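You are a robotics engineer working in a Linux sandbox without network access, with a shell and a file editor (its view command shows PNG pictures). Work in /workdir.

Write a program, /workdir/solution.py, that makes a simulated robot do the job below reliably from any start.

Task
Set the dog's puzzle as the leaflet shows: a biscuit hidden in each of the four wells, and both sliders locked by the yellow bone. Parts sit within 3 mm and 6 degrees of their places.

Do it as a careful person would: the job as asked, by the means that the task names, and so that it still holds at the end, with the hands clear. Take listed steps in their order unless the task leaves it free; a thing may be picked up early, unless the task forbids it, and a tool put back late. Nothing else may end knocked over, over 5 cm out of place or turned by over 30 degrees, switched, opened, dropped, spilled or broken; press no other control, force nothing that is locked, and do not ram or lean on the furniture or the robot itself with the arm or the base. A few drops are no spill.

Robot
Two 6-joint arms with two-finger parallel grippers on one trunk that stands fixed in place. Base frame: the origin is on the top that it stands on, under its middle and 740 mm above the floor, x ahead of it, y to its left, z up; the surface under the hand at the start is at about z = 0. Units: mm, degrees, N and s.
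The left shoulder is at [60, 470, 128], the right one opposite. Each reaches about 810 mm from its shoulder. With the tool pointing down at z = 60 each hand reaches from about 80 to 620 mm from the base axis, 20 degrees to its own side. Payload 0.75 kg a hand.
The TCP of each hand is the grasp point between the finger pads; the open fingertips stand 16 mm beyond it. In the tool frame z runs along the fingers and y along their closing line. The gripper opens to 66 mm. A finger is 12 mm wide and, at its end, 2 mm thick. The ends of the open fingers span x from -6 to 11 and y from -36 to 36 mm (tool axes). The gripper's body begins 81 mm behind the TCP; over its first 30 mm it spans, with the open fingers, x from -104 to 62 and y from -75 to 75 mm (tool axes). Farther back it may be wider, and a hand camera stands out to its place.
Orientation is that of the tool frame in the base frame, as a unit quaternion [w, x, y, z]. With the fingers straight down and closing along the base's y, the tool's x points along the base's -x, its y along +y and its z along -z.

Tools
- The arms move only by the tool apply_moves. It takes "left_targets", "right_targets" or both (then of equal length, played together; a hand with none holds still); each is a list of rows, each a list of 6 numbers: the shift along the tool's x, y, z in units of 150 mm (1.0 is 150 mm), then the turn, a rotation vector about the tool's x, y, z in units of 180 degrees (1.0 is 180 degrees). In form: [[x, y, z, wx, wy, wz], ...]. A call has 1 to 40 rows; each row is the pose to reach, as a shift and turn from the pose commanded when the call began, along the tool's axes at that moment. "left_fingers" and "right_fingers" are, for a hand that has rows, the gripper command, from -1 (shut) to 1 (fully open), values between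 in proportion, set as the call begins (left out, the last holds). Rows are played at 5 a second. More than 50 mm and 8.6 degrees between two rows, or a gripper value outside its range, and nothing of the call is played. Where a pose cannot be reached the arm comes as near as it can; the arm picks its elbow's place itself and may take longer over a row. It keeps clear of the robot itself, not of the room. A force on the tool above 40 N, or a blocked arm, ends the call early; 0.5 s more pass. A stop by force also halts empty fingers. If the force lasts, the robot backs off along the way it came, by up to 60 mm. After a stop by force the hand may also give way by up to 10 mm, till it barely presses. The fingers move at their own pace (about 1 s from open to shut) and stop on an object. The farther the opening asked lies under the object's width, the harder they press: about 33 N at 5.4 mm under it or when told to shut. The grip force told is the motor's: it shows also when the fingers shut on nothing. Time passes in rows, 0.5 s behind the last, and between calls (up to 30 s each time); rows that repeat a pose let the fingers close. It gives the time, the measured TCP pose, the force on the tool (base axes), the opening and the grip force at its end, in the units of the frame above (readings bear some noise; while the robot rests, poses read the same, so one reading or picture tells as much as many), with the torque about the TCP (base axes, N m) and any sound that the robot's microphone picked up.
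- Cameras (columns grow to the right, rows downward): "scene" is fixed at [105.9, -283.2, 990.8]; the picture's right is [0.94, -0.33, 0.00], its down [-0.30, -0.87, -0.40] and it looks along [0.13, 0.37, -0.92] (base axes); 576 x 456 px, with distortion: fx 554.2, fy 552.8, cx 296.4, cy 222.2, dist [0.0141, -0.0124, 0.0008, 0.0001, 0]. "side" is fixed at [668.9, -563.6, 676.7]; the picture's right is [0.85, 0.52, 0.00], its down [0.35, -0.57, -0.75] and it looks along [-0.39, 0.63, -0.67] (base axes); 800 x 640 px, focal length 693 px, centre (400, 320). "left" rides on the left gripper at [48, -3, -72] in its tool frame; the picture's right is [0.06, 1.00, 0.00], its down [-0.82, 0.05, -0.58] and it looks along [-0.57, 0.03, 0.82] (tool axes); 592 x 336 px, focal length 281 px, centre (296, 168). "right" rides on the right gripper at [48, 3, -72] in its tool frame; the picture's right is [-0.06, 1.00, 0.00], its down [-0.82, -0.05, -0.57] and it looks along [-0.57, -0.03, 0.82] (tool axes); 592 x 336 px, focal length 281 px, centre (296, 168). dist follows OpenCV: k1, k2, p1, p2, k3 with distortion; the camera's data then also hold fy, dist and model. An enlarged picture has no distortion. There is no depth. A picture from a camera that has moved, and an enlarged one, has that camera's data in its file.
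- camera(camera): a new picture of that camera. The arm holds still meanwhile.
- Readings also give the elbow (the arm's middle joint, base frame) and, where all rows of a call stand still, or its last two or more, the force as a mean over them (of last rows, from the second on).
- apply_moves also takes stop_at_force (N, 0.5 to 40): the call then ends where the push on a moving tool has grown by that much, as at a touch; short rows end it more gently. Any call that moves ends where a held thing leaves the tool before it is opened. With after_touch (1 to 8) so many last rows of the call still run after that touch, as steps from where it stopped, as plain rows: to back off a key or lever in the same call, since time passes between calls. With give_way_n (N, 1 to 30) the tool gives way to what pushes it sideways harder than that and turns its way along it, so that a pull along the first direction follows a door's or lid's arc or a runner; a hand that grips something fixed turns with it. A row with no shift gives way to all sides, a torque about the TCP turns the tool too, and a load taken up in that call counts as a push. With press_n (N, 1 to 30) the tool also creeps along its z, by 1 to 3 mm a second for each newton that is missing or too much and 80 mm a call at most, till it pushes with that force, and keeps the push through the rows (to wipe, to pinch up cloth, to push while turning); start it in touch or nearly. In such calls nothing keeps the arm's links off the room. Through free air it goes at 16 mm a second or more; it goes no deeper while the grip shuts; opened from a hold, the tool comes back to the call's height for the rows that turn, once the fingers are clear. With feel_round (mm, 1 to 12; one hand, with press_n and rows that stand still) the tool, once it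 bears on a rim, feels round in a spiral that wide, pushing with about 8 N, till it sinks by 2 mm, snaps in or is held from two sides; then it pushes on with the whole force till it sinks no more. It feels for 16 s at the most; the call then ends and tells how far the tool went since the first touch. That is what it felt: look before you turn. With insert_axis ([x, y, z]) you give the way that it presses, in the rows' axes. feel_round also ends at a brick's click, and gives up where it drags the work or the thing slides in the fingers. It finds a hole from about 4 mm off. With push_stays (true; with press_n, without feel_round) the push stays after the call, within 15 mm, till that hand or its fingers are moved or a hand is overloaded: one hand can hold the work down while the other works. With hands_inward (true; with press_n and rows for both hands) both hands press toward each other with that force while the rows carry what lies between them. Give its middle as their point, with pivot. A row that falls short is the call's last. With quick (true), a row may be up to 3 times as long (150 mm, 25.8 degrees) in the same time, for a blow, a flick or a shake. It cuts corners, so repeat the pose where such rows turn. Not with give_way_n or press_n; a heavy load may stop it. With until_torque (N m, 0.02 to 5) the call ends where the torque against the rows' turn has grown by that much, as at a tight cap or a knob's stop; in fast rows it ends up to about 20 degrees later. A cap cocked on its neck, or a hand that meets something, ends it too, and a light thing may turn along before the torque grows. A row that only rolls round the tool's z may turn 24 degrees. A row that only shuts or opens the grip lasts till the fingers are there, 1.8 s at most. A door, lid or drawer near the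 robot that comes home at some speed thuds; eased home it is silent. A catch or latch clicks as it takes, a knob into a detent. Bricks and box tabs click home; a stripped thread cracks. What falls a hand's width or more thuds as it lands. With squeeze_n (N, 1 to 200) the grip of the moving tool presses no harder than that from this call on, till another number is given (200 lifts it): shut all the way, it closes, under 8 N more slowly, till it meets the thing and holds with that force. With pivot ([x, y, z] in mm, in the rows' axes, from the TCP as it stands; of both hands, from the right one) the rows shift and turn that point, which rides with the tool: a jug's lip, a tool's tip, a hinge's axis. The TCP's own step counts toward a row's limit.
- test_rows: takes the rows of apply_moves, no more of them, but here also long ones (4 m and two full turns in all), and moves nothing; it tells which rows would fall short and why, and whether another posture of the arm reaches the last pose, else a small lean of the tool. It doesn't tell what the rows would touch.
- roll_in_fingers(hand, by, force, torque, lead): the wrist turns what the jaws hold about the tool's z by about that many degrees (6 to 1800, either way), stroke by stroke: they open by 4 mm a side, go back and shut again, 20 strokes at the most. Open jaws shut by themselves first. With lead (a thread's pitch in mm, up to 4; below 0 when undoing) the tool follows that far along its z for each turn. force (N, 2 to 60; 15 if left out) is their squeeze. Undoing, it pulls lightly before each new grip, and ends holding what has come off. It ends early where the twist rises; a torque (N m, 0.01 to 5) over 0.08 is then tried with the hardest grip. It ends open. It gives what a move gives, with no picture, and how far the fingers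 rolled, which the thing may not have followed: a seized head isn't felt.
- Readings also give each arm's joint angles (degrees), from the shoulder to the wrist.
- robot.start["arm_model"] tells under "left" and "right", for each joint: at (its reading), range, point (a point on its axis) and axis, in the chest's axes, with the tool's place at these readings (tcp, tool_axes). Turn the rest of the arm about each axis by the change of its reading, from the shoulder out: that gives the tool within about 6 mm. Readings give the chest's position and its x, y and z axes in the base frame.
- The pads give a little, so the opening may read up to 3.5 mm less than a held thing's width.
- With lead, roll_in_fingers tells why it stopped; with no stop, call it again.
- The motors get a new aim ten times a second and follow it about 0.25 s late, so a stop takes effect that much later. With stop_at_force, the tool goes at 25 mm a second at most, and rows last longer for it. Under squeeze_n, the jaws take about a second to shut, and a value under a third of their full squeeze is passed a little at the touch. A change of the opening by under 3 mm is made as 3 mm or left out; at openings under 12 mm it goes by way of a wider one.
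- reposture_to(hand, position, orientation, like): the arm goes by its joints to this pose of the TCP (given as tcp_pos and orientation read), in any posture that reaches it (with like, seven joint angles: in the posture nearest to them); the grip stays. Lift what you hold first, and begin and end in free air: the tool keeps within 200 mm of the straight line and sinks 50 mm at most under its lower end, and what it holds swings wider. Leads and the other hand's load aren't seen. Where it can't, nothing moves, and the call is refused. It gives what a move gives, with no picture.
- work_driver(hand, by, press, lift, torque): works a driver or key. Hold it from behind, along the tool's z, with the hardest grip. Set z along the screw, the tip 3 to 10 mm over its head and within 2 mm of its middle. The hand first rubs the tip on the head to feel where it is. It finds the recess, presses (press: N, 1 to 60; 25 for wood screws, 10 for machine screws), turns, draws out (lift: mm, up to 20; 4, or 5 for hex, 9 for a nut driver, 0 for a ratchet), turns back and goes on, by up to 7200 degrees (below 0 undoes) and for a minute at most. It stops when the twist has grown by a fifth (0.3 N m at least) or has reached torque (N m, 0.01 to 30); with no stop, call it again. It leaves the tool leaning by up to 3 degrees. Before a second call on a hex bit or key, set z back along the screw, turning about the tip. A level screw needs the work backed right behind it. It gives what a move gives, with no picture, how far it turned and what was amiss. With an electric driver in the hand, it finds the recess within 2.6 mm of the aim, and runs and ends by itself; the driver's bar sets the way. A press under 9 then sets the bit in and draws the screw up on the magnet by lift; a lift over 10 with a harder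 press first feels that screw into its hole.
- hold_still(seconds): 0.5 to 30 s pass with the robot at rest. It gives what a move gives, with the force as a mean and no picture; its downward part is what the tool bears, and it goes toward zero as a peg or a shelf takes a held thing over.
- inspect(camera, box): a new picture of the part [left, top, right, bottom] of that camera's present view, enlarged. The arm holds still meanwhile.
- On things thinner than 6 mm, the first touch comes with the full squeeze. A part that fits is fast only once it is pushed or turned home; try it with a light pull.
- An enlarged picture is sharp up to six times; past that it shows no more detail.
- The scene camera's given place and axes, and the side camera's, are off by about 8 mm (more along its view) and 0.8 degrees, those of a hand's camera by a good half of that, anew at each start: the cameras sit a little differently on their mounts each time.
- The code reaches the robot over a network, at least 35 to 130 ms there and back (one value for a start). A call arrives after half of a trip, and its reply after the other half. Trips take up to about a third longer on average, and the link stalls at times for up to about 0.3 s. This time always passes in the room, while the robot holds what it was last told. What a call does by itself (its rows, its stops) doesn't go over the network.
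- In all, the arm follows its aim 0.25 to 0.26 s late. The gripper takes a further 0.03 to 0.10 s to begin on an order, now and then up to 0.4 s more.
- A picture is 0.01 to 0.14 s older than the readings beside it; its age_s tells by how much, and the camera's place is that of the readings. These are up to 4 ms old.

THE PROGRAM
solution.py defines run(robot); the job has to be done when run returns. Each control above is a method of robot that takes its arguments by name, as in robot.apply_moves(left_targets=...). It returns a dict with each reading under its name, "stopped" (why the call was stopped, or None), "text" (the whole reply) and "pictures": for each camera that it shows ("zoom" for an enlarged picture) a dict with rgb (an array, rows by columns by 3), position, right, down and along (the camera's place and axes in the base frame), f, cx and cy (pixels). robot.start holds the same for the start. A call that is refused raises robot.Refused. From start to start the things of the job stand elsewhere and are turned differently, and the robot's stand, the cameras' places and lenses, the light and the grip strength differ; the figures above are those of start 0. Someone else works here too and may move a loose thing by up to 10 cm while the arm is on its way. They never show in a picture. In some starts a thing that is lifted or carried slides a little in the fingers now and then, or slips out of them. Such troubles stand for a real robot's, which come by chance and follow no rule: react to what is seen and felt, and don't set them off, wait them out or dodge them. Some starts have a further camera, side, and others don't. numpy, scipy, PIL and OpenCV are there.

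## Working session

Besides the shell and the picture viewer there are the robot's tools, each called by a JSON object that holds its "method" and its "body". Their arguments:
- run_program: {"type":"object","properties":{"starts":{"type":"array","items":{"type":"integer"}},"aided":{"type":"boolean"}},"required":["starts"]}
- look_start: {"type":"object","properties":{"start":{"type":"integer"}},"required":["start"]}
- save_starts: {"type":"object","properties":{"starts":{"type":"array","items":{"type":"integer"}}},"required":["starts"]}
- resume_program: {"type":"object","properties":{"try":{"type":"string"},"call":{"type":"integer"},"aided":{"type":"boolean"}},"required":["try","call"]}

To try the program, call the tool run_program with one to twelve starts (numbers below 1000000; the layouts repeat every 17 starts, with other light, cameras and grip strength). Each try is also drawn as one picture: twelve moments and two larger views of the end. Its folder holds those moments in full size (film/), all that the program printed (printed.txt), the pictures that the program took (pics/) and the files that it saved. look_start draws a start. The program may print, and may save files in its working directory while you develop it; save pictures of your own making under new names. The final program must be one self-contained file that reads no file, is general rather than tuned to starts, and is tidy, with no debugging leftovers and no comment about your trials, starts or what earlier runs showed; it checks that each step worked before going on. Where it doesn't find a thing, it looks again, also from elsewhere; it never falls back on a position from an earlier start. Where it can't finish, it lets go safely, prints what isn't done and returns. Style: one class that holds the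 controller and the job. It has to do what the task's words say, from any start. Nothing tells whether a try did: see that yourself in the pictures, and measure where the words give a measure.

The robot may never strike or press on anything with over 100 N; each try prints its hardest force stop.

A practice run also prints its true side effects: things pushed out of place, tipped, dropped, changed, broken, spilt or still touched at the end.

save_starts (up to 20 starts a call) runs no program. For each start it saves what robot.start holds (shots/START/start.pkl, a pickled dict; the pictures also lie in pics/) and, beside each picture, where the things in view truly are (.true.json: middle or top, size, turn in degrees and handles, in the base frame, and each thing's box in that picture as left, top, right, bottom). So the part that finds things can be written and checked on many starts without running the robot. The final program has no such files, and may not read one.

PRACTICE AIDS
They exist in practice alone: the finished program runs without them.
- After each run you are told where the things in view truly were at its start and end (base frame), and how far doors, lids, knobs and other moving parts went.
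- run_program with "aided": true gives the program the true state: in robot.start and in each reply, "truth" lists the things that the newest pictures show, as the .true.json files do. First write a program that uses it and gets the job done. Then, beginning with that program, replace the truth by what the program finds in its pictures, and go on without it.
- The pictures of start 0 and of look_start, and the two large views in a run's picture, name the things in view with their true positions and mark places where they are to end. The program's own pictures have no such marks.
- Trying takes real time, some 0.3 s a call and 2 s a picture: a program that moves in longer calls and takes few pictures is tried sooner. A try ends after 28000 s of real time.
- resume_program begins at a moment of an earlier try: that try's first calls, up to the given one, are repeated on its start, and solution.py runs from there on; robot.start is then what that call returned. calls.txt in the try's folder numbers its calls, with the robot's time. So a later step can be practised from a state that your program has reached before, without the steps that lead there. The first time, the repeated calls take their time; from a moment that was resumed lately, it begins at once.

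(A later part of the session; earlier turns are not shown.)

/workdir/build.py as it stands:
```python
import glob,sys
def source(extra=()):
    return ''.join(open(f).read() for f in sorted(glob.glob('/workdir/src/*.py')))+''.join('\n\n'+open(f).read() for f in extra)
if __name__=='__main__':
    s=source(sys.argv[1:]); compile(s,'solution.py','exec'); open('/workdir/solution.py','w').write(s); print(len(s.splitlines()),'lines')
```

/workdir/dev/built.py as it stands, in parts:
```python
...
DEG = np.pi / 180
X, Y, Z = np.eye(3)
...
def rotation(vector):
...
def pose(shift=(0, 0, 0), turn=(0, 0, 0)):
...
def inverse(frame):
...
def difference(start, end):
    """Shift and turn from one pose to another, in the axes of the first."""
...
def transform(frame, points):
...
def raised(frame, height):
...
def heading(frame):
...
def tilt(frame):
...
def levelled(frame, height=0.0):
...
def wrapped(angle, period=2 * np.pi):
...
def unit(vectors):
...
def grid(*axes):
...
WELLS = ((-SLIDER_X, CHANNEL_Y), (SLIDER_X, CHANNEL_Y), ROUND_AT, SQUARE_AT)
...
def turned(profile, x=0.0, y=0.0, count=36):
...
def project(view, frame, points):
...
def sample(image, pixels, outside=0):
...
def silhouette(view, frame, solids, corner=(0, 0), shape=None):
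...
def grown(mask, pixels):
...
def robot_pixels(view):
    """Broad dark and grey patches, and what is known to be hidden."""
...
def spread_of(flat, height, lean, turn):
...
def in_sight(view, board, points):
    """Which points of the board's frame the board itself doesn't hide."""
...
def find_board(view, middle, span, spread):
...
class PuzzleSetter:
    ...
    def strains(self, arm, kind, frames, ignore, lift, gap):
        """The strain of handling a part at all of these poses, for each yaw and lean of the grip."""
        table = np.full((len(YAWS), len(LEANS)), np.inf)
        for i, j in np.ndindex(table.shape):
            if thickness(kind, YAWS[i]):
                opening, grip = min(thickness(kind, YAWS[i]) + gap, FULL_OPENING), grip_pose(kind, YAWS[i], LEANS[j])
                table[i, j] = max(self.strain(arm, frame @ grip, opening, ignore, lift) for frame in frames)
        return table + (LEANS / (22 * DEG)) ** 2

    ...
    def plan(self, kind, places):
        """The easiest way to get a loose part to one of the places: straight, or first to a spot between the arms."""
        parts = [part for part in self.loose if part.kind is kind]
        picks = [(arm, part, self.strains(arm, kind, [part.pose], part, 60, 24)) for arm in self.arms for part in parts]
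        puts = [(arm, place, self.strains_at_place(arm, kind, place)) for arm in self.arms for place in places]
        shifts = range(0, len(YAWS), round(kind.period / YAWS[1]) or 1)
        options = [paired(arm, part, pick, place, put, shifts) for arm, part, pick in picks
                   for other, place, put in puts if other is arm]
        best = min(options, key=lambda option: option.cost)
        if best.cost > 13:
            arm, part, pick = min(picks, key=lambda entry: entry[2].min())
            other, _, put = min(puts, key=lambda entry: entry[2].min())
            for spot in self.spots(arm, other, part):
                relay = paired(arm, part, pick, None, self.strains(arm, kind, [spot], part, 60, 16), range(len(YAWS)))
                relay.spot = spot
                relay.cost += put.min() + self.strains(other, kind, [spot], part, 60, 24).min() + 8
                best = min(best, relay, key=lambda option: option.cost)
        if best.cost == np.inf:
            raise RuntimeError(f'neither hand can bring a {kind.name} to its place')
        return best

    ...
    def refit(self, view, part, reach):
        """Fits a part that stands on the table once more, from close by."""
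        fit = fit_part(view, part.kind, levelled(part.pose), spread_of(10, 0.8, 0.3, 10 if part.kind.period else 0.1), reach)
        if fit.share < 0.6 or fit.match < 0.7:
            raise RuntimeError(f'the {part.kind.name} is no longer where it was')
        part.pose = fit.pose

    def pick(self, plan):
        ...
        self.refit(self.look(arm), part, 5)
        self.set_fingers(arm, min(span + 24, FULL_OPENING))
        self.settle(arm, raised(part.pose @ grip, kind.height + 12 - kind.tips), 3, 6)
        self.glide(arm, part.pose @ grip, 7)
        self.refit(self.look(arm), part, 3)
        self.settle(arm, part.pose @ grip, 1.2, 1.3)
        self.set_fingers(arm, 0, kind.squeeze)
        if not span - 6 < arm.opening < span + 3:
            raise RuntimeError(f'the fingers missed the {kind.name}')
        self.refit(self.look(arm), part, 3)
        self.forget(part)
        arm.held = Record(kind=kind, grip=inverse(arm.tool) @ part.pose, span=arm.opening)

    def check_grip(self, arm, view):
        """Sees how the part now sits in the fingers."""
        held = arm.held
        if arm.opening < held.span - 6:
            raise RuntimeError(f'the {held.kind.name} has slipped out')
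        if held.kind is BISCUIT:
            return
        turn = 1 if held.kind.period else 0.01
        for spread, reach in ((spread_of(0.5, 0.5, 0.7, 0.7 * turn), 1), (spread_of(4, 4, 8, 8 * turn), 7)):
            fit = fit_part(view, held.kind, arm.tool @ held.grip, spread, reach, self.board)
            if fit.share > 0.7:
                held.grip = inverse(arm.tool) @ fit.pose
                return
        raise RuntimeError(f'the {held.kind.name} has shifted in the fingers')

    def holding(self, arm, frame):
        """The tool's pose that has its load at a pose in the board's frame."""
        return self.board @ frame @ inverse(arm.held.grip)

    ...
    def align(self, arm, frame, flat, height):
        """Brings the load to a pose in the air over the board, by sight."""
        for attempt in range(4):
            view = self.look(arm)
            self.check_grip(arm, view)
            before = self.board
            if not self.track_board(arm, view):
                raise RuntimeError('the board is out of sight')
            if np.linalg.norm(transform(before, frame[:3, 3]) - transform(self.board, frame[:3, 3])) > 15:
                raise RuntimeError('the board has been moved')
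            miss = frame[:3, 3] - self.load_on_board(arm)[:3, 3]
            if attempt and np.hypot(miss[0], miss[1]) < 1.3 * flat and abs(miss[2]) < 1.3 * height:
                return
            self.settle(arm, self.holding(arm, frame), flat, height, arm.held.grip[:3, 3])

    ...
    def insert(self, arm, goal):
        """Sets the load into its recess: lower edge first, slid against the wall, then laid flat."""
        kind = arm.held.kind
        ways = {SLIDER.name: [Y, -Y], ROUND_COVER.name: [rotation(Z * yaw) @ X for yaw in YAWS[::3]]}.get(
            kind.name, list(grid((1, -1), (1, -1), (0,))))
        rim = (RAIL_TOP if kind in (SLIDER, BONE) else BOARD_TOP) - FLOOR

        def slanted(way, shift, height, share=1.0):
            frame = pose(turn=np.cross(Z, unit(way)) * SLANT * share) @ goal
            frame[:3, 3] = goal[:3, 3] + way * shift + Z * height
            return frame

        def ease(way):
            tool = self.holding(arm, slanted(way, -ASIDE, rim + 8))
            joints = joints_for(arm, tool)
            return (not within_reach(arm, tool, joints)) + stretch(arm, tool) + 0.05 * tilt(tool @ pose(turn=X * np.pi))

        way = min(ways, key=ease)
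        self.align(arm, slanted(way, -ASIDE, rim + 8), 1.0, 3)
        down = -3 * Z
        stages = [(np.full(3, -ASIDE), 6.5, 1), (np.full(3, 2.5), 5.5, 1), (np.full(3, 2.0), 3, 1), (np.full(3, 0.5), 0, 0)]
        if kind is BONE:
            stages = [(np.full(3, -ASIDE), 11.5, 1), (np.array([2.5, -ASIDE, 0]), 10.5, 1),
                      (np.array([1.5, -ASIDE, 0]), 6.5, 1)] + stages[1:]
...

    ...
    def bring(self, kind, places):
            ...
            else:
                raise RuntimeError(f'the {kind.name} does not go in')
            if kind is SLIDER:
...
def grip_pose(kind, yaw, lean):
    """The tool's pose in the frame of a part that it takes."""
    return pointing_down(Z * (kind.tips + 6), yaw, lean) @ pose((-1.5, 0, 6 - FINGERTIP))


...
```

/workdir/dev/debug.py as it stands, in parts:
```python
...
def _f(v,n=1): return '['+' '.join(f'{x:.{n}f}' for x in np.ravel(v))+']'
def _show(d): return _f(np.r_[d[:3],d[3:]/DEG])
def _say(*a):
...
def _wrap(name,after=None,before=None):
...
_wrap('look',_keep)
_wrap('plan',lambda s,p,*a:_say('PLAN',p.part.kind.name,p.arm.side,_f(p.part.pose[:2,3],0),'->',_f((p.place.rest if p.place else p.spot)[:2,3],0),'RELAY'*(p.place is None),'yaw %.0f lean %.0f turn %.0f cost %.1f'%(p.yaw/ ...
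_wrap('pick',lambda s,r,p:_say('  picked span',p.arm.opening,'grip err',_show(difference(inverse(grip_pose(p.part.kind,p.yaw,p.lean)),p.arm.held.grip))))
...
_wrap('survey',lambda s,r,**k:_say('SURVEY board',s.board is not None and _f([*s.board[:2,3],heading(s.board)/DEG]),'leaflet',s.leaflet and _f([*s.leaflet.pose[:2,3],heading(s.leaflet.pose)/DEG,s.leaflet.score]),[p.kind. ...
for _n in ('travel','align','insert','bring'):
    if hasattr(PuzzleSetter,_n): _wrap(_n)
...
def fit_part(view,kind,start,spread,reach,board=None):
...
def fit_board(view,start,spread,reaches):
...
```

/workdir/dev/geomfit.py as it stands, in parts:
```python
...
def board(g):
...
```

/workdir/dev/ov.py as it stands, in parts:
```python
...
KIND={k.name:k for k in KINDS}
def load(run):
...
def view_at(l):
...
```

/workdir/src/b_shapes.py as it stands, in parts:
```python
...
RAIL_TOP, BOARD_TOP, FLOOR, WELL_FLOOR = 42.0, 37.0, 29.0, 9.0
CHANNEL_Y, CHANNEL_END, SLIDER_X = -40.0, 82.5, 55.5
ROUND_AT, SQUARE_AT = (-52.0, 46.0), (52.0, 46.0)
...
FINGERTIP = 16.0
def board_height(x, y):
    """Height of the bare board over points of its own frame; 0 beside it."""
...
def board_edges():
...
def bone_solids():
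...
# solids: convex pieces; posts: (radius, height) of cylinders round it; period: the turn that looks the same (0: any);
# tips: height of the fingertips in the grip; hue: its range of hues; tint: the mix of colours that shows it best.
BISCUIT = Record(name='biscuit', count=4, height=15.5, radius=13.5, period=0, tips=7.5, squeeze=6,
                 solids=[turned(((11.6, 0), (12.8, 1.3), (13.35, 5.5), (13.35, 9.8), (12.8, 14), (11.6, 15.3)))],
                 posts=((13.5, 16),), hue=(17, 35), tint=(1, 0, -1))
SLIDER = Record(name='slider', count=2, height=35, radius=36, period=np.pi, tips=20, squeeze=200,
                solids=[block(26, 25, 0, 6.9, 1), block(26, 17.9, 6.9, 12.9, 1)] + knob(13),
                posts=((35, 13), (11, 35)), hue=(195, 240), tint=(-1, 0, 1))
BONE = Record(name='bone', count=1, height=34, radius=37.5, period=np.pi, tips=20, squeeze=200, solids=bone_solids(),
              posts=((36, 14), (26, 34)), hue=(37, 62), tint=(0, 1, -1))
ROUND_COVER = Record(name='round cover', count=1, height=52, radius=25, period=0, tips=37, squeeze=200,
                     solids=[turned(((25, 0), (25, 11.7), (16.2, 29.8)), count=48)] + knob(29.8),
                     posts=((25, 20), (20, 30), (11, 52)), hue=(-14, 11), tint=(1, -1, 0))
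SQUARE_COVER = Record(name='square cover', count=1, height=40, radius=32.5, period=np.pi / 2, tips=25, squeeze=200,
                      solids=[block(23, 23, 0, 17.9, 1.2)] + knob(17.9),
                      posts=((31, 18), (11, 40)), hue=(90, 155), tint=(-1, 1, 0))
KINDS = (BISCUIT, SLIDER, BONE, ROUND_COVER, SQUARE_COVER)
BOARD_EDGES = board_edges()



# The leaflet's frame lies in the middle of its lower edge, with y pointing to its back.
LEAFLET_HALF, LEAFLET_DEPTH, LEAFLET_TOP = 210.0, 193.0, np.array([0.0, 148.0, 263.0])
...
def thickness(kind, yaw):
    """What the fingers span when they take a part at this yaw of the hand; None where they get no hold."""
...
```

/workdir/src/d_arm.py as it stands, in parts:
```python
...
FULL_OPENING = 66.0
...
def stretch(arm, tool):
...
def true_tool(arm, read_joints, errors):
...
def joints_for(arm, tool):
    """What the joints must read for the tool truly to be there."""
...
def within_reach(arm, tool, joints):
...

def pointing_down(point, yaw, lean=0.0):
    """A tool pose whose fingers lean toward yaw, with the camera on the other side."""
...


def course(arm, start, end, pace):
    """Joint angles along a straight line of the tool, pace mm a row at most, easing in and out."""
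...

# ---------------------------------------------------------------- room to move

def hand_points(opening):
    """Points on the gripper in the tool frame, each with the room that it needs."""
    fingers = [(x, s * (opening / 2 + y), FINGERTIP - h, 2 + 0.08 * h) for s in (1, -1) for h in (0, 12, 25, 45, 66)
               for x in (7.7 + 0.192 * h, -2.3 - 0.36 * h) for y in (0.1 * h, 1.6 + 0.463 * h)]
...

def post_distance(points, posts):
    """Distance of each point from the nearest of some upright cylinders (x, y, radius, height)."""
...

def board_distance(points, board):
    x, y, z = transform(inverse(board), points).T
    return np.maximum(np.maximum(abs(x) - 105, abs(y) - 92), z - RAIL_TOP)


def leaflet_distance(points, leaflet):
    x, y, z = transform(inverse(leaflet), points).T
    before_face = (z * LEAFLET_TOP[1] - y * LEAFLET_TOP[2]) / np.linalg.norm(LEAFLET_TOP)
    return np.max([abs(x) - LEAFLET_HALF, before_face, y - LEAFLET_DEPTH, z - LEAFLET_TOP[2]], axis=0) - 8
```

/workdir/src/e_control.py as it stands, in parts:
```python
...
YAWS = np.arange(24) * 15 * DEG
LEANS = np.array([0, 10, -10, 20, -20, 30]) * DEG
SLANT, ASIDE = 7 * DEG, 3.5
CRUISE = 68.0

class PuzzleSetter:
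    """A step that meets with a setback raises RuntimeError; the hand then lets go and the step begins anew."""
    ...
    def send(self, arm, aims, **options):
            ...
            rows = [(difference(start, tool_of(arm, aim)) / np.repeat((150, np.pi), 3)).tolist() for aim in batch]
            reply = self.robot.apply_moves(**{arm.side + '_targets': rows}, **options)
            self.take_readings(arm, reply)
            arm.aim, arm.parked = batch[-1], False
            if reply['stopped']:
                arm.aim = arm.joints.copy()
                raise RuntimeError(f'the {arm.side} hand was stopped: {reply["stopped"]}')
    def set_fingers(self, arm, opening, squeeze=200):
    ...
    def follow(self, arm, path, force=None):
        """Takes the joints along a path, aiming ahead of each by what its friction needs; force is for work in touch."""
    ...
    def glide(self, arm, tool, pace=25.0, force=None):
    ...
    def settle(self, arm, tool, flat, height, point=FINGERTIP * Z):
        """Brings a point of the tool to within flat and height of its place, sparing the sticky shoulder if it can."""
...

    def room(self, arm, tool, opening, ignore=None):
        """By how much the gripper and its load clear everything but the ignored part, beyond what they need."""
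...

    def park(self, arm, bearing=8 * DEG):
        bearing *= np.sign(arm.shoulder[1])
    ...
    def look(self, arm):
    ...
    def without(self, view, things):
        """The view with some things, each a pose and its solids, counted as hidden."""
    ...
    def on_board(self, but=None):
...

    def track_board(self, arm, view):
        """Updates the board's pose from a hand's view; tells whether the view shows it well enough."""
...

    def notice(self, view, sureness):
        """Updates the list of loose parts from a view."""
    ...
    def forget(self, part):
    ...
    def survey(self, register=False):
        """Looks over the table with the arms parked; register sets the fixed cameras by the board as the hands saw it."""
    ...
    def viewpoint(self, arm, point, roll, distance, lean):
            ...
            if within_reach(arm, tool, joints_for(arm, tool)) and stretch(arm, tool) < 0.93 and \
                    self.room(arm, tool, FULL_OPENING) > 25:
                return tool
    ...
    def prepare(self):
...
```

View /workdir/pics/m.png

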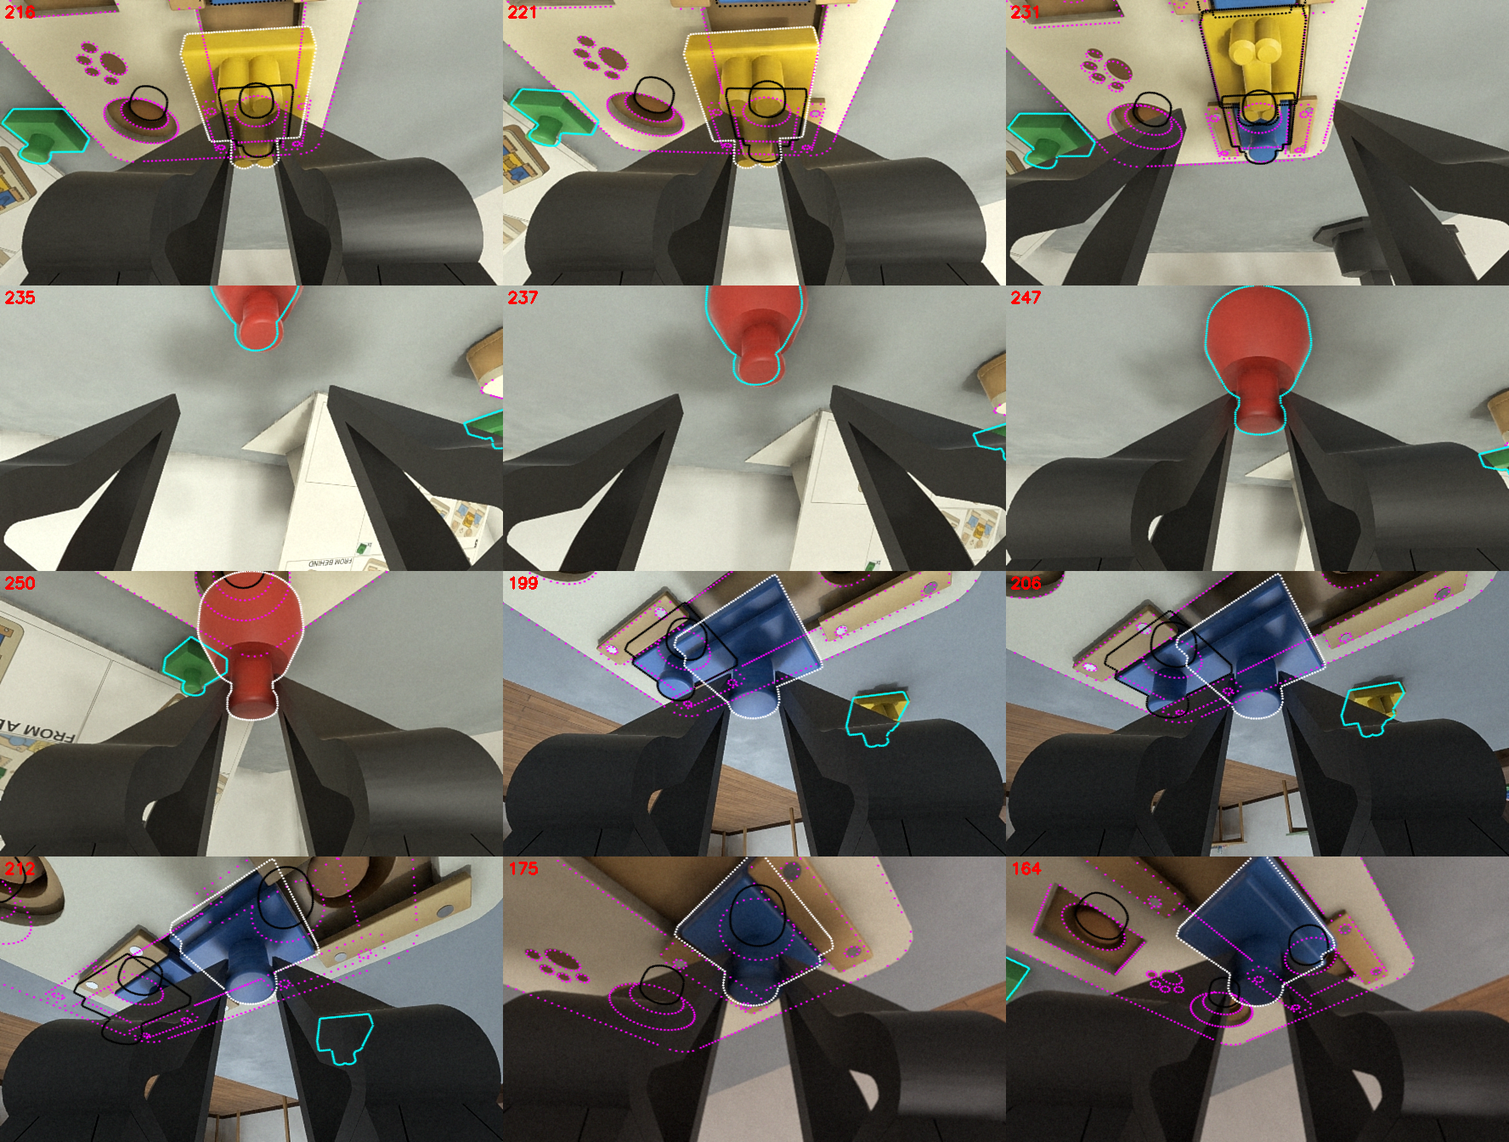

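```bash
cd /workdir && ls runs/009_start0/pics | head -12; python3 -c "
import json,glob
f=sorted(glob.glob('shots/0/pics/*scene.true.json'))[0]
j=json.load(open(f)); print({k:v for k,v in j.items() if k!='things'})
for t in j['things'][:7]: print(t)
"
cat > dev/t_hue.py <<'E'
from ov import *
import collections
for run in sys.argv[1:]:
    L,m=load(run); acc=collections.defaultdict(list)
    for c,l in L.items():
        if l['board'] is None or c<28: continue
        v,im=view_at(l); hid=grown(robot_pixels(v),3)
        things=[(l['board']@p,KIND[n].solids) for n,p in l['placed'] if n!='biscuit']+([(l['tool']@l['held'][1],KIND[l['held'][0]].solids)] if l['held'] else [])
        for fr,so in things: hid|=grown(silhouette(v,fr,so),4)
        if np.linalg.norm(v.frame[:3,3]-l['board'][:3,3])>230 or any(n=='slider' for n,p in l['placed']): continue
        full=[tuple(p[:2,3]) for n,p in l['placed'] if n=='biscuit']
        ring=turned(((6,0),),count=8)
        sets={'channel':ring+(0,-40,29),'rail':ring*0.5+(60,-12,42),'cream':ring+(0,5,37)}
        for k,w in enumerate(WELLS):
            sets[('biscuit' if tuple(w) in full else 'empty')+str(k)]=ring+(*w,24.3)
        for k,p in sets.items():
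            px=project(v,l['board'],p); ok=(sample(hid,px,1)==0)&in_sight(v,l['board'],p)
            if ok.sum()>5: acc[k.rstrip('0123'),l['side']].append([np.median(sample(a,px[ok])) for a in (v.hue,v.saturation,v.value)])
    print(run)
    for k in sorted(acc,key=lambda k:k[::-1]):
        a=np.array(acc[k]); print('  ',k,len(a),'hue',np.percentile(a[:,0],[5,50,95]),'sat',np.percentile(a[:,1],[5,50,95]),'val',np.percentile(a[:,2],[5,50,95]))
E
python3 dev/t_hue.py 009_start0 009_start1 009_start2
```

```text
000_left.json
000_left.png
000_right.json
000_right.png
000_scene.json
000_scene.png
000_side.json
000_side.png
005_left.json
005_left.png
010_right.json
010_right.png
{'time_s': 0.0}
{'name': 'dog puzzle board', 'centre': [356.0, 23.0, 21.0], 'size': [210.0, 184.0, 42.0], 'yaw': -84.0, 'tilt': 0, 'foot_top_z': [0.0, 42.0], 'box': [312, 185, 416, 319]}
{'name': 'dog biscuit', 'centre': [188.0, 38.0, 8.0], 'size': [26.0, 26.0, 16.0], 'yaw': -76.0, 'tilt': 0, 'foot_top_z': [0.0, 16.0], 'box': [283, 263, 297, 278]}
{'name': 'dog biscuit', 'centre': [165.0, 224.0, 8.0], 'size': [26.0, 26.0, 16.0], 'yaw': 82.0, 'tilt': 0, 'foot_top_z': [0.0, 16.0], 'box': [244, 184, 258, 198]}
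{'name': 'dog biscuit', 'centre': [162.0, 106.0, 8.0], 'size': [26.0, 26.0, 16.0], 'yaw': 42.0, 'tilt': 0, 'foot_top_z': [0.0, 16.0], 'box': [259, 236, 273, 250]}
{'name': 'dog biscuit', 'centre': [262.0, 236.0, 8.0], 'size': [26.0, 26.0, 16.0], 'yaw': 154.0, 'tilt': 0, 'foot_top_z': [0.0, 16.0], 'box': [287, 165, 301, 179]}
{'name': 'blue slider', 'centre': [369.0, 212.0, 18.0], 'size': [52.0, 50.0, 35.0], 'yaw': 172.0, 'tilt': 0, 'foot_top_z': [0.0, 35.0], 'box': [333, 156, 362, 182]}
{'name': 'blue slider', 'centre': [378.0, -181.0, 18.0], 'size': [52.0, 50.0, 35.0], 'yaw': -9.0, 'tilt': 0, 'foot_top_z': [0.0, 35.0], 'box': [437, 334, 449, 363]}
009_start0
   ('biscuit', 'left') 2 hue [ 27.58  27.62  27.65] sat [ 0.54  0.55  0.55] val [ 1.28  1.29  1.30]
   ('channel', 'left') 6 hue [ 32.74  33.26  34.27] sat [ 0.27  0.27  0.29] val [ 1.45  1.50  1.63]
   ('empty', 'left') 4 hue [ 29.09  29.43  30.16] sat [ 0.67  0.70  0.75] val [ 0.33  0.40  0.45]
   ('rail', 'left') 2 hue [ 36.86  36.95  37.04] sat [ 0.39  0.40  0.41] val [ 1.36  1.39  1.42]
   ('biscuit', 'right') 7 hue [ 26.55  27.24  27.51] sat [ 0.55  0.56  0.57] val [ 1.07  1.08  1.14]
   ('channel', 'right') 3 hue [ 33.23  34.96  35.10] sat [ 0.45  0.46  0.47] val [ 1.19  1.29  1.32]
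   ('cream', 'right') 4 hue [ 36.53  37.60  39.01] sat [ 0.12  0.13  0.17] val [ 1.33  1.42  1.46]
   ('empty', 'right') 5 hue [ 31.96  32.39  32.59] sat [ 0.50  0.56  0.62] val [ 0.41  0.53  0.70]
   ('rail', 'right') 2 hue [ 32.65  33.70  34.74] sat [ 0.46  0.46  0.47] val [ 0.99  1.11  1.23]
009_start1
   ('biscuit', 'right') 12 hue [ 26.41  26.76  27.21] sat [ 0.54  0.55  0.56] val [ 1.14  1.24  1.29]
   ('channel', 'right') 7 hue [ 31.20  31.94  33.12] sat [ 0.29  0.47  0.48] val [ 0.98  1.13  1.46]
   ('cream', 'right') 6 hue [ 35.92  37.64  42.29] sat [ 0.11  0.13  0.15] val [ 1.51  1.57  1.60]
   ('empty', 'right') 15 hue [ 26.08  27.60  29.15] sat [ 0.51  0.79  0.82] val [ 0.29  0.33  0.44]
   ('rail', 'right') 8 hue [ 33.38  34.02  34.84] sat [ 0.32  0.38  0.43] val [ 1.32  1.39  1.47]
009_start2
   ('biscuit', 'left') 3 hue [ 26.67  27.04  27.47] sat [ 0.63  0.63  0.64] val [ 0.70  0.71  0.72]
   ('cream', 'left') 2 hue [ 36.36  36.91  37.46] sat [ 0.23  0.23  0.24] val [ 0.96  0.98  1.01]
   ('rail', 'left') 1 hue [ 32.33  32.33  32.33] sat [ 0.51  0.51  0.51] val [ 0.80  0.80  0.80]
   ('biscuit', 'right') 4 hue [ 26.43  26.74  27.04] sat [ 0.54  0.55  0.56] val [ 1.17  1.18  1.21]
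   ('channel', 'right') 10 hue [ 32.34  32.74  33.77] sat [ 0.31  0.41  0.43] val [ 1.14  1.39  1.50]
   ('cream', 'right') 7 hue [ 40.40  41.09  41.68] sat [ 0.13  0.14  0.14] val [ 1.48  1.64  1.66]
   ('empty', 'right') 12 hue [ 27.02  29.34  30.53] sat [ 0.45  0.71  0.76] val [ 0.24  0.32  0.43]
   ('rail', 'right') 9 hue [ 29.96  34.41  35.06] sat [ 0.31  0.44  0.46] val [ 1.07  1.28  1.49]
```

```bash
cd /workdir && cp -r src src_v1 && python3 - <<'E'
p='src/b_shapes.py'; s=open(p).read()
s=s.replace("""# tips: height of the fingertips in the grip; hue: its range of hues; tint: the mix of colours that shows it best.""",
"""# tips, hold: heights of the fingertips and of the pads' touch in the grip;
# hue: its range of hues; tint: the mix of colours that shows it best.""")
s=s.replace("tips=7.5, squeeze=6","tips=7.5, hold=10, squeeze=6").replace("period=np.pi, tips=20, squeeze=200,\n","period=np.pi, tips=20, hold=30, squeeze=200,\n")
s=s.replace("period=np.pi, tips=20, squeeze=200, solids=bone_solids(),\n              posts","period=np.pi, tips=20, hold=26, squeeze=200,\n              solids=bone_solids(), posts")
s=s.replace("tips=37, squeeze","tips=37, hold=47, squeeze").replace("tips=25, squeeze","tips=25, hold=35, squeeze")
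s=s.replace("BOARD_EDGES = board_edges()\n\n\n\n","BOARD_EDGES = board_edges()\n\n")
open(p,'w').write(s)

p='src/d_arm.py'; s=open(p).read()
s=s.replace('''def board_distance(points, board):
    x, y, z = transform(inverse(board), points).T
    return np.maximum(np.maximum(abs(x) - 105, abs(y) - 92), z - RAIL_TOP)
''','''def board_distance(points, board):
    x, y, z = transform(inverse(board), points).T
    distance = np.maximum(np.maximum(abs(x) - 105, abs(y) - 92), z - RAIL_TOP)
    near = distance < 6
    if near.any():
        dx, dy, _ = NEARBY.T
        over = z[near, None] - board_height(x[near, None] + dx, y[near, None] + dy)
        distance[near] = np.minimum(np.maximum(np.hypot(dx, dy), over).min(1), 6)
    return distance
''')
s=s.replace('''# ---------------------------------------------------------------- room to move
''','''# ---------------------------------------------------------------- room to move

NEARBY = np.vstack([0 * Z, turned(((1.5, 0), (3, 0), (4.5, 0)), count=8)])

''')
s=s.replace("for h in (0, 12, 25, 45, 66)","for h in (0, 6, 12, 25, 45, 66)")
open(p,'w').write(s)

p='src/e_control.py'; s=open(p).read()
a=s.index("    def room(self"); b=s.index("    def park(self")
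s=s[:a]+'''    def room(self, tool, opening, ignore=None, load=None):
        """By how much a gripper and its load clear everything but the ignored part, beyond what they need."""
        local = hand_points(opening)
        if load:
            rim = transform(load.grip, turned(((load.kind.radius, 0),), count=8))
            local = np.vstack([local, np.c_[rim, np.full(len(rim), 2)]])
        points = transform(tool, local[:, :3])
        posts = [(0, 0, 50, 60), (0, 0, 36, 400)]
        posts += [(*arm.shoulder[:2], *size) for arm in self.arms for size in ((105, 25), (78, 190))]
        things = [(part.kind, part.pose) for part in self.loose if part is not ignore]
        things += [(part.kind, self.board @ part.pose) for part in self.placed if part is not ignore]
        posts += [(*at[:2, 3], radius, at[2, 3] + height) for kind, at in things for radius, height in kind.posts]
        distance = np.minimum(post_distance(points, np.array(posts)), points[:, 2] + 12 * (local[:, 3] < 4))
        if self.board is not None:
            distance = np.minimum(distance, board_distance(points, self.board))
        if self.leaflet:
            distance = np.minimum(distance, leaflet_distance(points, self.leaflet.pose))
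        return (distance - local[:, 3]).min()

    def lowest(self, arm, tool):
        """The height of the fingertips, or of the foot of their load."""
        points = transform(arm.held.grip, np.vstack(arm.held.kind.solids)) if arm.held else FINGERTIP * Z[None]
        return transform(tool, points)[:, 2].min()

    def rise(self, arm, height):
        """Goes straight up till nothing of the hand or its load is lower than height."""
        lift = height - self.lowest(arm, arm.tool)
        if lift > 8:
            self.glide(arm, drawn_in(arm, raised(arm.tool, lift)), 18)

    def travel(self, arm, tool, pace=36.0):
        """Goes over everything to a pose in free air, by way of the middle of the arm's range if need be."""
        for other in self.arms:
            if other is not arm and not other.parked and arm.parked is not None:
                self.park(other)
        self.rise(arm, CRUISE)
        start, end = arm.joints, joints_for(arm, tool)
        routes = [[]]
        for lift in (25, 50, 80):
            over = [joints_for(arm, drawn_in(arm, raised(frame, lift))) for frame in (arm.tool, tool)]
            routes += [over[1:], over[:1], over]
        for radius, height, share in grid((400, 300), (150, 210), (0.5, 0.2, 0.8)):
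            bearing = -(start[0] + share * (end[0] - start[0]))
            point = np.r_[arm.shoulder[:2] + radius * np.array([np.cos(bearing), np.sin(bearing)]), height]
            middle = joints_for(arm, pointing_down(point, bearing))
            routes.append([np.r_[middle[:5], joints[5]] for joints in (start, end)])
        ends = np.array([arm.tool[:3, 3], tool[:3, 3]])
        at_ends = np.array([self.room(frame, arm.opening, load=arm.held) for frame in (arm.tool, tool)])
        best = None
        for route in routes:
            stops = [start] + route + [end]
            path = [joints for a, b in zip(stops, stops[1:]) for joints in course(arm, a, b, pace)]
            frames = [true_tool(arm, joints, arm.errors) for joints in path]
            rooms = np.array([self.room(frame, arm.opening, load=arm.held) for frame in frames])
            needs = [min(CLEARANCE, *(at_ends + 0.3 * np.linalg.norm(ends - frame[:3, 3], axis=1))) for frame in frames]
            margin = (rooms - needs).min() + 3
            if best is None or margin > best[0] + 2 or margin > 0:
                best = (margin, rooms.min(), path)
            if margin > 0:
                break
        if best[1] < min(0, *at_ends) - 4:
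            raise RuntimeError(f'the {arm.side} hand finds no free way')
        self.follow(arm, best[2])

'''+s[b:]
s=s.replace("CRUISE = 68.0","CRUISE, CLEARANCE = 72.0, 20.0")
s=s.replace("self.room(arm, tool, FULL_OPENING)","self.room(tool, FULL_OPENING)")
a=s.index("    def track_board(self"); b=s.index("    def notice(self")
s=s[:a]+'''    def track_board(self, arm, view, search=True):
        """Updates the board's pose from a hand's view; tells whether the view shows it well enough."""
        load = [(arm.tool @ arm.held.grip, arm.held.kind.solids)] if arm.held else []
        for spread, reaches in ((spread_of(2, 0.7, 0.25, 1), (6, 4, 3, 2, 2)),
                                (spread_of(8, 1, 0.3, 4), (20, 14, 9, 6, 4, 2, 2))):
            fit = fit_board(self.without(view, load + self.on_board()), levelled(self.board), spread, reaches)
            if fit.share > 0.8 and fit.count > 50:
                break
        else:
            fit = search and find_board(self.without(view, load), self.board[:3, 3], 120, spread_of(30, 1, 0.3, 8))
            if not fit or fit.share < 0.75 or fit.count < 120:
                return False
        self.board = fit.pose
        return True

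'''+s[b:]
s=s.replace('''            reply = self.robot.apply_moves(**{arm.side + '_targets': rows}, **options)
''','''            try:
                reply = self.robot.apply_moves(**{arm.side + '_targets': rows}, **options)
            except self.robot.Refused as refusal:
                raise RuntimeError(f'a move was refused: {refusal}') from refusal
''')
open(p,'w').write(s)

p='src/d_arm.py'; s=open(p).read()
s=s.replace('''def pointing_down(''','''def drawn_in(arm, tool):
    """The pose itself, or the nearest one toward the shoulder that the arm reaches."""
    while stretch(arm, tool) > 0.975:
        tool = pose(3 * unit(arm.shoulder + arm.hand * tool[:3, 2] - tool[:3, 3])) @ tool
    return tool


def pointing_down(''')
open(p,'w').write(s)
E
cat > src/f_job.py <<'E'

    # ------------------------------------------------------------ planning

    def strain(self, arm, tool, opening, ignore=None):
        """How awkward a pose is to work in and to come down to; infinite where it can't be done."""
        above, joints = raised(tool, 40), joints_for(arm, tool)
        if not (within_reach(arm, tool, joints) and within_reach(arm, above, joints_for(arm, above))):
            return np.inf
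        room = self.room(tool, opening, ignore)
        if room < 0:
            return np.inf
        return ((max(0, stretch(arm, tool) - 0.8) / 0.06) ** 2 + (max(0, abs(joints[5]) - 120 * DEG) / (20 * DEG)) ** 2
                + (joints[3] / (40 * DEG)) ** 2 + (max(0, 8 - room) / 4) ** 2)

    def strains(self, arm, kind, frames, gap, ignore=None):
        """The strain of handling a part at all of these poses, for each yaw and lean of the grip."""
        table = np.full((len(YAWS), len(LEANS)), np.inf)
        for i, j in np.ndindex(table.shape):
            if thickness(kind, YAWS[i]):
                opening, grip = np.clip(thickness(kind, YAWS[i]) + gap, 0, FULL_OPENING), grip_pose(kind, YAWS[i], LEANS[j])
                table[i, j] = max(self.strain(arm, frame @ grip, opening, ignore) for frame in frames)
        return table + (LEANS / (22 * DEG)) ** 2

    def plan(self, kind, places):
        """The easiest way to get a loose part to one of the places: straight, or first to a spot between the arms."""
        parts = [part for part in self.loose if part.kind is kind]
        picks = [(arm, part, self.strains(arm, kind, [part.pose], 22, part)) for arm in self.arms for part in parts]
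        puts = [(arm, place, self.strains(arm, kind, [self.board @ place.entry], 8)) for arm in self.arms for place in places]
        options = [paired(arm, part, pick, place, put) for arm, part, pick in picks
                   for other, place, put in puts if other is arm]
        best = min(options, key=lambda option: option.cost)
        if best.cost > 13:
            arm, part, pick = min(picks, key=lambda entry: entry[2].min())
            other, _, put = min(puts, key=lambda entry: entry[2].min())
            for spot in self.spots([arm, other], kind, part):
                relay = paired(arm, part, pick, None, self.strains(arm, kind, [spot], 16, part))
                relay.spot = spot
                relay.cost += put.min() + self.strains(other, kind, [spot], 22, part).min() + 8
                best = min(best, relay, key=lambda option: option.cost)
        if best.cost == np.inf:
            raise RuntimeError(f'neither hand can bring a {kind.name} to its place')
        return best

    def spots(self, arms, kind, ignore=None):
        """Free spots on the table that these arms reach with most ease."""
        points = grid(np.arange(130, 480, 20), np.arange(-300, 301, 20), (0,))
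        posts = [(0, 0, 90, 100)] + [(*part.pose[:2, 3], part.kind.radius, 100) for part in self.loose if part is not ignore]
        room = np.minimum(post_distance(points, np.array(posts)), board_distance(points, self.board))
        if self.leaflet:
            room = np.minimum(room, leaflet_distance(points, self.leaflet.pose) - 40)
        room -= kind.radius
        far = np.max([np.linalg.norm(points[:, :2] - arm.shoulder[:2], axis=1) for arm in arms], axis=0)
        cost = np.where(room > 12, abs(far - 380) - 1.5 * np.minimum(room, 35), np.inf)
        return [pose(points[i]) for i in np.argsort(cost)[:9:3] if cost[i] < np.inf]

    def best_turn(self, arm, frame, period):
        """Of the turns about z by whole periods, the one at which the load is easiest to hold at frame."""
        turns = [pose(turn=Z * yaw) for yaw in np.arange(0, 359 * DEG, period or YAWS[1])]
        costs = [self.strain(arm, frame @ turn @ inverse(arm.held.grip), arm.held.span + 8) for turn in turns]
        if min(costs) == np.inf:
            raise RuntimeError(f'the {arm.side} hand cannot put the {arm.held.kind.name} there as it holds it')
        return turns[np.argmin(costs)]

    def lookout(self, arm, tool, point, ahead=18.0):
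        """The tool, turned the same, drawn back till a point stands in the clear middle of its camera's view."""
        for depth in range(90, 200, 10):
            frame = drawn_in(arm, pose(point - transform(tool, (-ahead, 0, depth))) @ tool)
            if self.lowest(arm, frame) > CRUISE and self.room(frame, FULL_OPENING, load=arm.held) > CLEARANCE:
                break
        return frame

    def lookout_past_load(self, arm, goal):
        """A lookout near the goal from which the load leaves enough of the board in sight."""
        def edges_in_sight(tool):
            view = Record(**{**vars(arm.held.view), 'frame': tool @ arm.mount})
            return min((sample(view.hidden, project(view, self.board, BOARD_EDGES[:, :3]), 1) == 0).sum(), 260)

        tool, point = self.holding(arm, goal), transform(self.board, goal[:3, 3])
        tools = [self.lookout(arm, tool, point, ahead) for ahead in (10, 35, 60, 85)]
        return max(tools, key=lambda tool: edges_in_sight(tool) * within_reach(arm, tool, joints_for(arm, tool)))

    # ------------------------------------------------------------ taking hold

    def refit(self, view, part, reach):
        """Fits a part that stands on the table once more, from close by."""
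        fit = fit_part(view, part.kind, levelled(part.pose), spread_of(10, 0.8, 0.3, 10 if part.kind.period else 0.1), reach)
        if fit.share < 0.6 or fit.match < 0.7:
            self.forget(part)
            raise RuntimeError(f'the {part.kind.name} is no longer where it was')
        part.pose = fit.pose

    def pick(self, plan):
        arm, part, kind = plan.arm, plan.part, plan.part.kind
        grip, planned, span = grip_pose(kind, plan.yaw, plan.lean), part.pose, thickness(kind, plan.yaw)
        self.set_fingers(arm, FULL_OPENING)
        self.travel(arm, self.lookout(arm, planned @ grip, transform(planned, Z * kind.height / 2)))
        view = self.look(arm)
        self.notice(view, 1.0)
        if part.view is not view:
            self.forget(part)
            raise RuntimeError(f'the {kind.name} is not where it was')
        turn = heading(part.pose) - heading(planned)
        part.pose = part.pose @ pose(turn=-Z * (kind.period * round(turn / kind.period) if kind.period else turn))
        if abs(wrapped(heading(part.pose) - heading(planned))) > 15 * DEG or \
                self.strain(arm, part.pose @ grip, min(span + 16, FULL_OPENING), part) == np.inf:
            raise RuntimeError(f'the {kind.name} needs another grip')
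        self.travel(arm, raised(part.pose @ grip, kind.height + 12 - kind.tips), 16)
        self.refit(self.look(arm), part, 5)
        self.set_fingers(arm, min(span + 22, FULL_OPENING))
        self.settle(arm, raised(part.pose @ grip, kind.height + 12 - kind.tips), 3, 6)
        self.glide(arm, part.pose @ grip, 7)
        self.refit(self.look(arm), part, 3)
        self.settle(arm, part.pose @ grip, 1.2, 1.3)
        self.set_fingers(arm, 0, kind.squeeze)
        if not span - 6 < arm.opening < span + 3:
            raise RuntimeError(f'the fingers missed the {kind.name}')
        view = self.look(arm)
        self.refit(view, part, 3)
        self.forget(part)
        view.hidden = grown(robot_pixels(self.without(view, [(part.pose, kind.solids)])), 3)
        arm.held = Record(kind=kind, grip=inverse(arm.tool) @ part.pose, span=arm.opening, view=view)

    def check_grip(self, arm, view):
        """Sees how the part now sits in the fingers."""
        held = arm.held
        if arm.opening < held.span - 6:
            raise RuntimeError(f'the {held.kind.name} has slipped out')
        alike = [(self.board @ part.pose, part.kind.solids) for part in self.placed if part.kind is held.kind]
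        view = self.without(view, alike + [(part.pose, part.kind.solids) for part in self.loose if part.kind is held.kind])
        turn = 1 if held.kind.period else 0.01
        for spread, reach in ((spread_of(0.5, 0.5, 0.7, 0.7 * turn), 1), (spread_of(4, 4, 8, 8 * turn), 7)):
            fit = fit_part(view, held.kind, arm.tool @ held.grip, spread, reach, self.board)
            if fit.share > 0.7:
                held.grip = inverse(arm.tool) @ fit.pose
                return
        if held.kind is not BISCUIT:
            raise RuntimeError(f'the {held.kind.name} has shifted in the fingers')

    # ------------------------------------------------------------ putting down

    def holding(self, arm, frame):
        """The tool's pose that has its load at a pose in the board's frame."""
        return self.board @ frame @ inverse(arm.held.grip)

    def load_on_board(self, arm):
        return inverse(self.board) @ arm.tool @ arm.held.grip

    def let_go(self, arm, gap):
        span, arm.held = arm.held.span, None
        self.set_fingers(arm, min(span + gap, FULL_OPENING))

    def set_down(self, arm, spot):
        """Stands the load on the table."""
        spot = spot @ self.best_turn(arm, spot, 0)
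        self.travel(arm, raised(spot, CRUISE) @ inverse(arm.held.grip), 28)
        self.check_grip(arm, self.look(arm))
        self.glide(arm, raised(spot, 12) @ inverse(arm.held.grip), 12)
        self.glide(arm, spot @ inverse(arm.held.grip), 4, -2 * Z)
        self.loose.append(Record(kind=arm.held.kind, pose=levelled(arm.tool @ arm.held.grip), view=None))
        self.let_go(arm, 16)

    def carry(self, arm, entry):
        """Brings the load to where the hand sees the board past it; gives the load's goal in the board's frame."""
        for _ in range(3):
            goal = entry @ self.best_turn(arm, self.board @ entry, arm.held.kind.period)
            planned = self.holding(arm, goal)
            self.travel(arm, self.lookout_past_load(arm, goal), 28)
            view = self.look(arm)
            self.check_grip(arm, view)
            if not self.track_board(arm, view):
                raise RuntimeError('the board is out of sight')
            change = difference(planned, self.holding(arm, goal))
            if np.linalg.norm(change[:3]) < 12 and np.linalg.norm(change[3:]) < 6 * DEG:
                return goal
        raise RuntimeError('the board or the load keeps shifting')

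    def align(self, arm, frame, flat, height):
        """Brings the load to a pose in the air over the board, by sight."""
        self.travel(arm, self.holding(arm, raised(frame, 8)), 14)
        for attempt in range(4):
            self.settle(arm, self.holding(arm, frame), flat if attempt else 3, height, arm.held.grip[:3, 3])
            view = self.look(arm)
            self.check_grip(arm, view)
            self.track_board(arm, view, search=False)
            miss = difference(self.load_on_board(arm), frame)
            if np.hypot(miss[0], miss[1]) < 1.3 * flat and abs(miss[2]) < 1.3 * height and np.linalg.norm(miss[3:]) < 2 * DEG:
                return

    def lower_biscuit(self, arm, goal):
        """Lets a biscuit as far into its well as the fingers can follow."""
        self.align(arm, raised(goal, 4), 1.0, 3)
        while self.room(self.holding(arm, raised(goal, -1)), arm.held.span + 7) > -0.7 and goal[2, 3] > WELL_FLOOR + 2:
            goal = raised(goal, -1)
        self.glide(arm, self.holding(arm, goal), 4)
        self.settle(arm, self.holding(arm, goal), 1.8, 1.5, arm.held.grip[:3, 3])

    def insert(self, arm, goal):
        """Sets the load into its recess: lower edge first, slid against the wall, then laid flat."""
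        kind = arm.held.kind
        ways = {SLIDER.name: [Y, -Y], ROUND_COVER.name: [rotation(Z * yaw) @ X for yaw in YAWS[::3]]}.get(
            kind.name, list(grid((1, -1), (1, -1), (0,))))
        rim = (RAIL_TOP if kind is SLIDER or kind is BONE else BOARD_TOP) - FLOOR

        def slanted(way, shift, height, share=1.0):
            frame = pose(turn=np.cross(Z, unit(way)) * SLANT * share) @ goal
            frame[:3, 3] = goal[:3, 3] + way * shift + Z * height
            return frame

        def ease(way):
            tool = self.holding(arm, slanted(way, -ASIDE, rim + 8))
            joints = joints_for(arm, tool)
            return (not within_reach(arm, tool, joints)) + stretch(arm, tool) + 0.05 * tilt(tool @ pose(turn=X * np.pi))

        way = min(ways, key=ease)
        self.align(arm, slanted(way, -ASIDE, rim + 8), 1.0, 3)
        stages = [(-ASIDE, 6.5, 1), (2.5, 5.5, 1), (2.0, 3, 1), (1.0, 0, 0)]
        if kind is BONE:
            stages = [(-ASIDE, 11.5, 1), (np.array([2.5, -ASIDE, 0]), 10.5, 1), (np.array([1.5, -ASIDE, 0]), 6.5, 1)] + stages[1:]
        for shift, height, share in stages:
            self.glide(arm, self.holding(arm, slanted(way, shift, height, share)), 4, -3 * Z)
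            self.trace(arm, goal, 'stage', way)
        at = self.load_on_board(arm)
        return abs(at[2, 3] - FLOOR) < 3.5 and tilt(at) < 4 * DEG

    def trace(self, arm, goal, tag, way):
        pass

    def inspect(self, arm, kind, frame):
        """Looks at the board where a part should lie; gives its pose in the board's frame if it lies flat there."""
        self.rise(arm, CRUISE)
        self.set_fingers(arm, FULL_OPENING)
        self.travel(arm, self.lookout(arm, arm.tool, transform(self.board, frame[:3, 3] + Z * kind.height / 2)), 20)
        view = self.look(arm)
        self.track_board(arm, view)
        spread = spread_of(5, 3, 4, 4 if kind.period else 0.1)
        fit = fit_part(view, kind, self.board @ frame, spread, 4, self.board)
        at = inverse(self.board) @ fit.pose
        self.trace2(kind, frame, fit, at)
        if kind is BISCUIT:
            return frame
        if fit.share > 0.6 and abs(at[2, 3] - frame[2, 3]) < 2.5 and tilt(at) < 4 * DEG:
            return at
        raise RuntimeError(f'the {kind.name} does not lie in its place')

    def trace2(self, kind, frame, fit, at):
        pass

    def push(self, arm, slider, rest):
        """Pushes a slider along the channel to its end, by its knob, with shut fingers."""
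        way = np.sign(rest[0, 3])
        for _ in range(3):
            start, end = (pose((x, CHANNEL_Y, FLOOR)) for x in (slider.pose[0, 3] - 27 * way, rest[0, 3] - 17 * way))
            tables = [self.strains(each, SLIDER, [self.board @ start, self.board @ end], -21, slider) + 3 * (each is not arm)
                      + 2 * np.sin(2 * YAWS[:, None]) ** 2 for each in self.arms]
            k, i, j = np.unravel_index(np.argmin(tables), np.shape(tables))
            if tables[k][i, j] == np.inf:
                break
            arm, grip = self.arms[k], grip_pose(SLIDER, YAWS[i], LEANS[j])
            self.travel(arm, self.lookout(arm, self.board @ start @ grip, transform(self.board, start[:3, 3])))
            self.track_board(arm, self.look(arm))
            self.set_fingers(arm, 0)
            self.travel(arm, self.board @ raised(start, 26) @ grip, 14)
            self.settle(arm, self.board @ raised(start, 24) @ grip, 2, 4)
            self.glide(arm, self.board @ start @ grip, 7)
            self.settle(arm, self.board @ start @ grip, 2.5, 2.5)
            self.glide(arm, self.board @ end @ grip, 6)
            self.settle(arm, self.board @ end @ grip, 2.5, 4)
            self.glide(arm, self.board @ pose(-5 * way * X) @ raised(end, 12) @ grip, 7)
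            slider.pose = rest
            slider.pose = self.inspect(arm, SLIDER, rest)
            if slider.pose[0, 3] * way > SLIDER_X - 0.7:
                return
        raise RuntimeError('the slider does not go to the end')

    def bring(self, kind, places):
        plan = self.plan(kind, places)
        arm, place = plan.arm, plan.place
        self.pick(plan)
        if place is None:
            self.set_down(arm, plan.spot)
            return None
        goal = self.carry(arm, place.entry)
        if kind is BISCUIT:
            self.lower_biscuit(arm, goal)
        else:
            for _ in range(3):
                if self.insert(arm, goal):
                    break
                self.rise(arm, RAIL_TOP + 15)
            else:
                raise RuntimeError(f'the {kind.name} does not go in')
        self.let_go(arm, 7 if kind is BISCUIT else 12)
        part = Record(kind=kind, pose=place.rest if kind is BISCUIT else place.entry)
        self.placed.append(part)
        part.pose = self.inspect(arm, kind, part.pose)
        if kind is SLIDER:
            self.push(arm, part, place.rest)
        return place

    def run(self):
        self.prepare()
        wells = [Record(rest=pose((*at, WELL_FLOOR)), entry=pose((*at, FLOOR + 2))) for at in WELLS]
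        gap = pose((0, CHANNEL_Y, FLOOR))
        steps = [(BISCUIT, wells)] * 4
        steps += [(SLIDER, [Record(rest=pose((way * SLIDER_X, CHANNEL_Y, FLOOR)), entry=gap)]) for way in (-1, 1)]
        steps += [(kind, [Record(rest=at, entry=at)]) for kind, at in
                  ((BONE, gap), (ROUND_COVER, pose((*ROUND_AT, FLOOR))), (SQUARE_COVER, pose((*SQUARE_AT, FLOOR))))]
        for kind, places in steps:
            for attempt in range(6):
                count = len(self.placed)
                try:
                    if len(self.loose) + len(self.placed) < 9:
                        self.survey()
                    if not any(part.kind is kind for part in self.loose):
                        print('lost', kind.name)
                        return
                    place = self.bring(kind, places)
                except RuntimeError as setback:
                    print(setback)
                    if any(arm.held for arm in self.arms) or len(self.placed) > count:
                        return
                    continue
                if place:
                    places[:] = [other for other in places if other is not place]
                    break
        for arm in self.arms:
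            self.park(arm)


def grip_pose(kind, yaw, lean):
    """The tool's pose in the frame of a part that it takes."""
    return pointing_down(Z * kind.hold, yaw, lean) @ pose((-1.7, 0, kind.hold - kind.tips - FINGERTIP))


def paired(arm, part, pick, place, put):
    """The best grip for taking a part and putting it down, turned in any way that suits the place."""
    shifts = range(0, len(YAWS), round(part.kind.period / YAWS[1]) if place and part.kind.period else 1)
    costs = np.array([pick + np.roll(put, -shift, axis=0) for shift in shifts])
    _, i, j = np.unravel_index(costs.argmin(), costs.shape)
    return Record(arm=arm, part=part, place=place, yaw=YAWS[i], lean=LEANS[j], cost=costs.min())


def run(robot):
    PuzzleSetter(robot).run()
E
python3 - <<'E'
p='/workdir/dev/debug.py'; s=open(p).read()
s=s.replace("'yaw %.0f lean %.0f turn %.0f cost %.1f'%(p.yaw/DEG,p.lean/DEG,p.turn/DEG,p.cost)","'yaw %.0f lean %.0f cost %.1f'%(p.yaw/DEG,p.lean/DEG,p.cost)")
s=s.replace("for _n in ('travel','align','insert','bring'):","""_wrap('travel',lambda s,r,arm,tool,pace=36:_say('      travel',pace,'miss',_f(transform(arm.tool,FINGERTIP*Z)-transform(tool,FINGERTIP*Z)),'low %.0f stretch %.2f'%(s.lowest(arm,arm.tool),stretch(arm,tool))))
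def _true_on_board(kind,frame):
    T=_TRUTH[0] or []
    T=T['things'] if isinstance(T,dict) else T
    b=[t for t in T if 'board' in t['name']]
    if not b: return None
    B=pose((*b[0]['centre'][:2],0),Z*b[0]['yaw']*DEG)
    c=[(transform(inverse(B),t['centre'])-frame[:3,3]-Z*t['size'][2]/2,t) for t in T if kind.name.split()[0] in t['name']]
    if not c: return None
    d,t=min(c,key=lambda e:np.linalg.norm(e[0])); return _f(d)+' tilt %s yaw %.0f'%(t['tilt'],wrapped((t['yaw']-b[0]['yaw'])*DEG,kind.period or 0.01)/DEG)
PuzzleSetter.trace2=lambda s,kind,frame,fit,at:_say('  INSPECT',kind.name,'share %.2f n %d'%(fit.share,fit.count),_show(difference(frame,at)),'true',_true_on_board(kind,frame))
for _n in ('align','insert','bring','carry','push','inspect','set_down','lower_biscuit'):""")
open(p,'w').write(s)
E
python3 build.py dev/debug.py
```

```text
1440 lines
```

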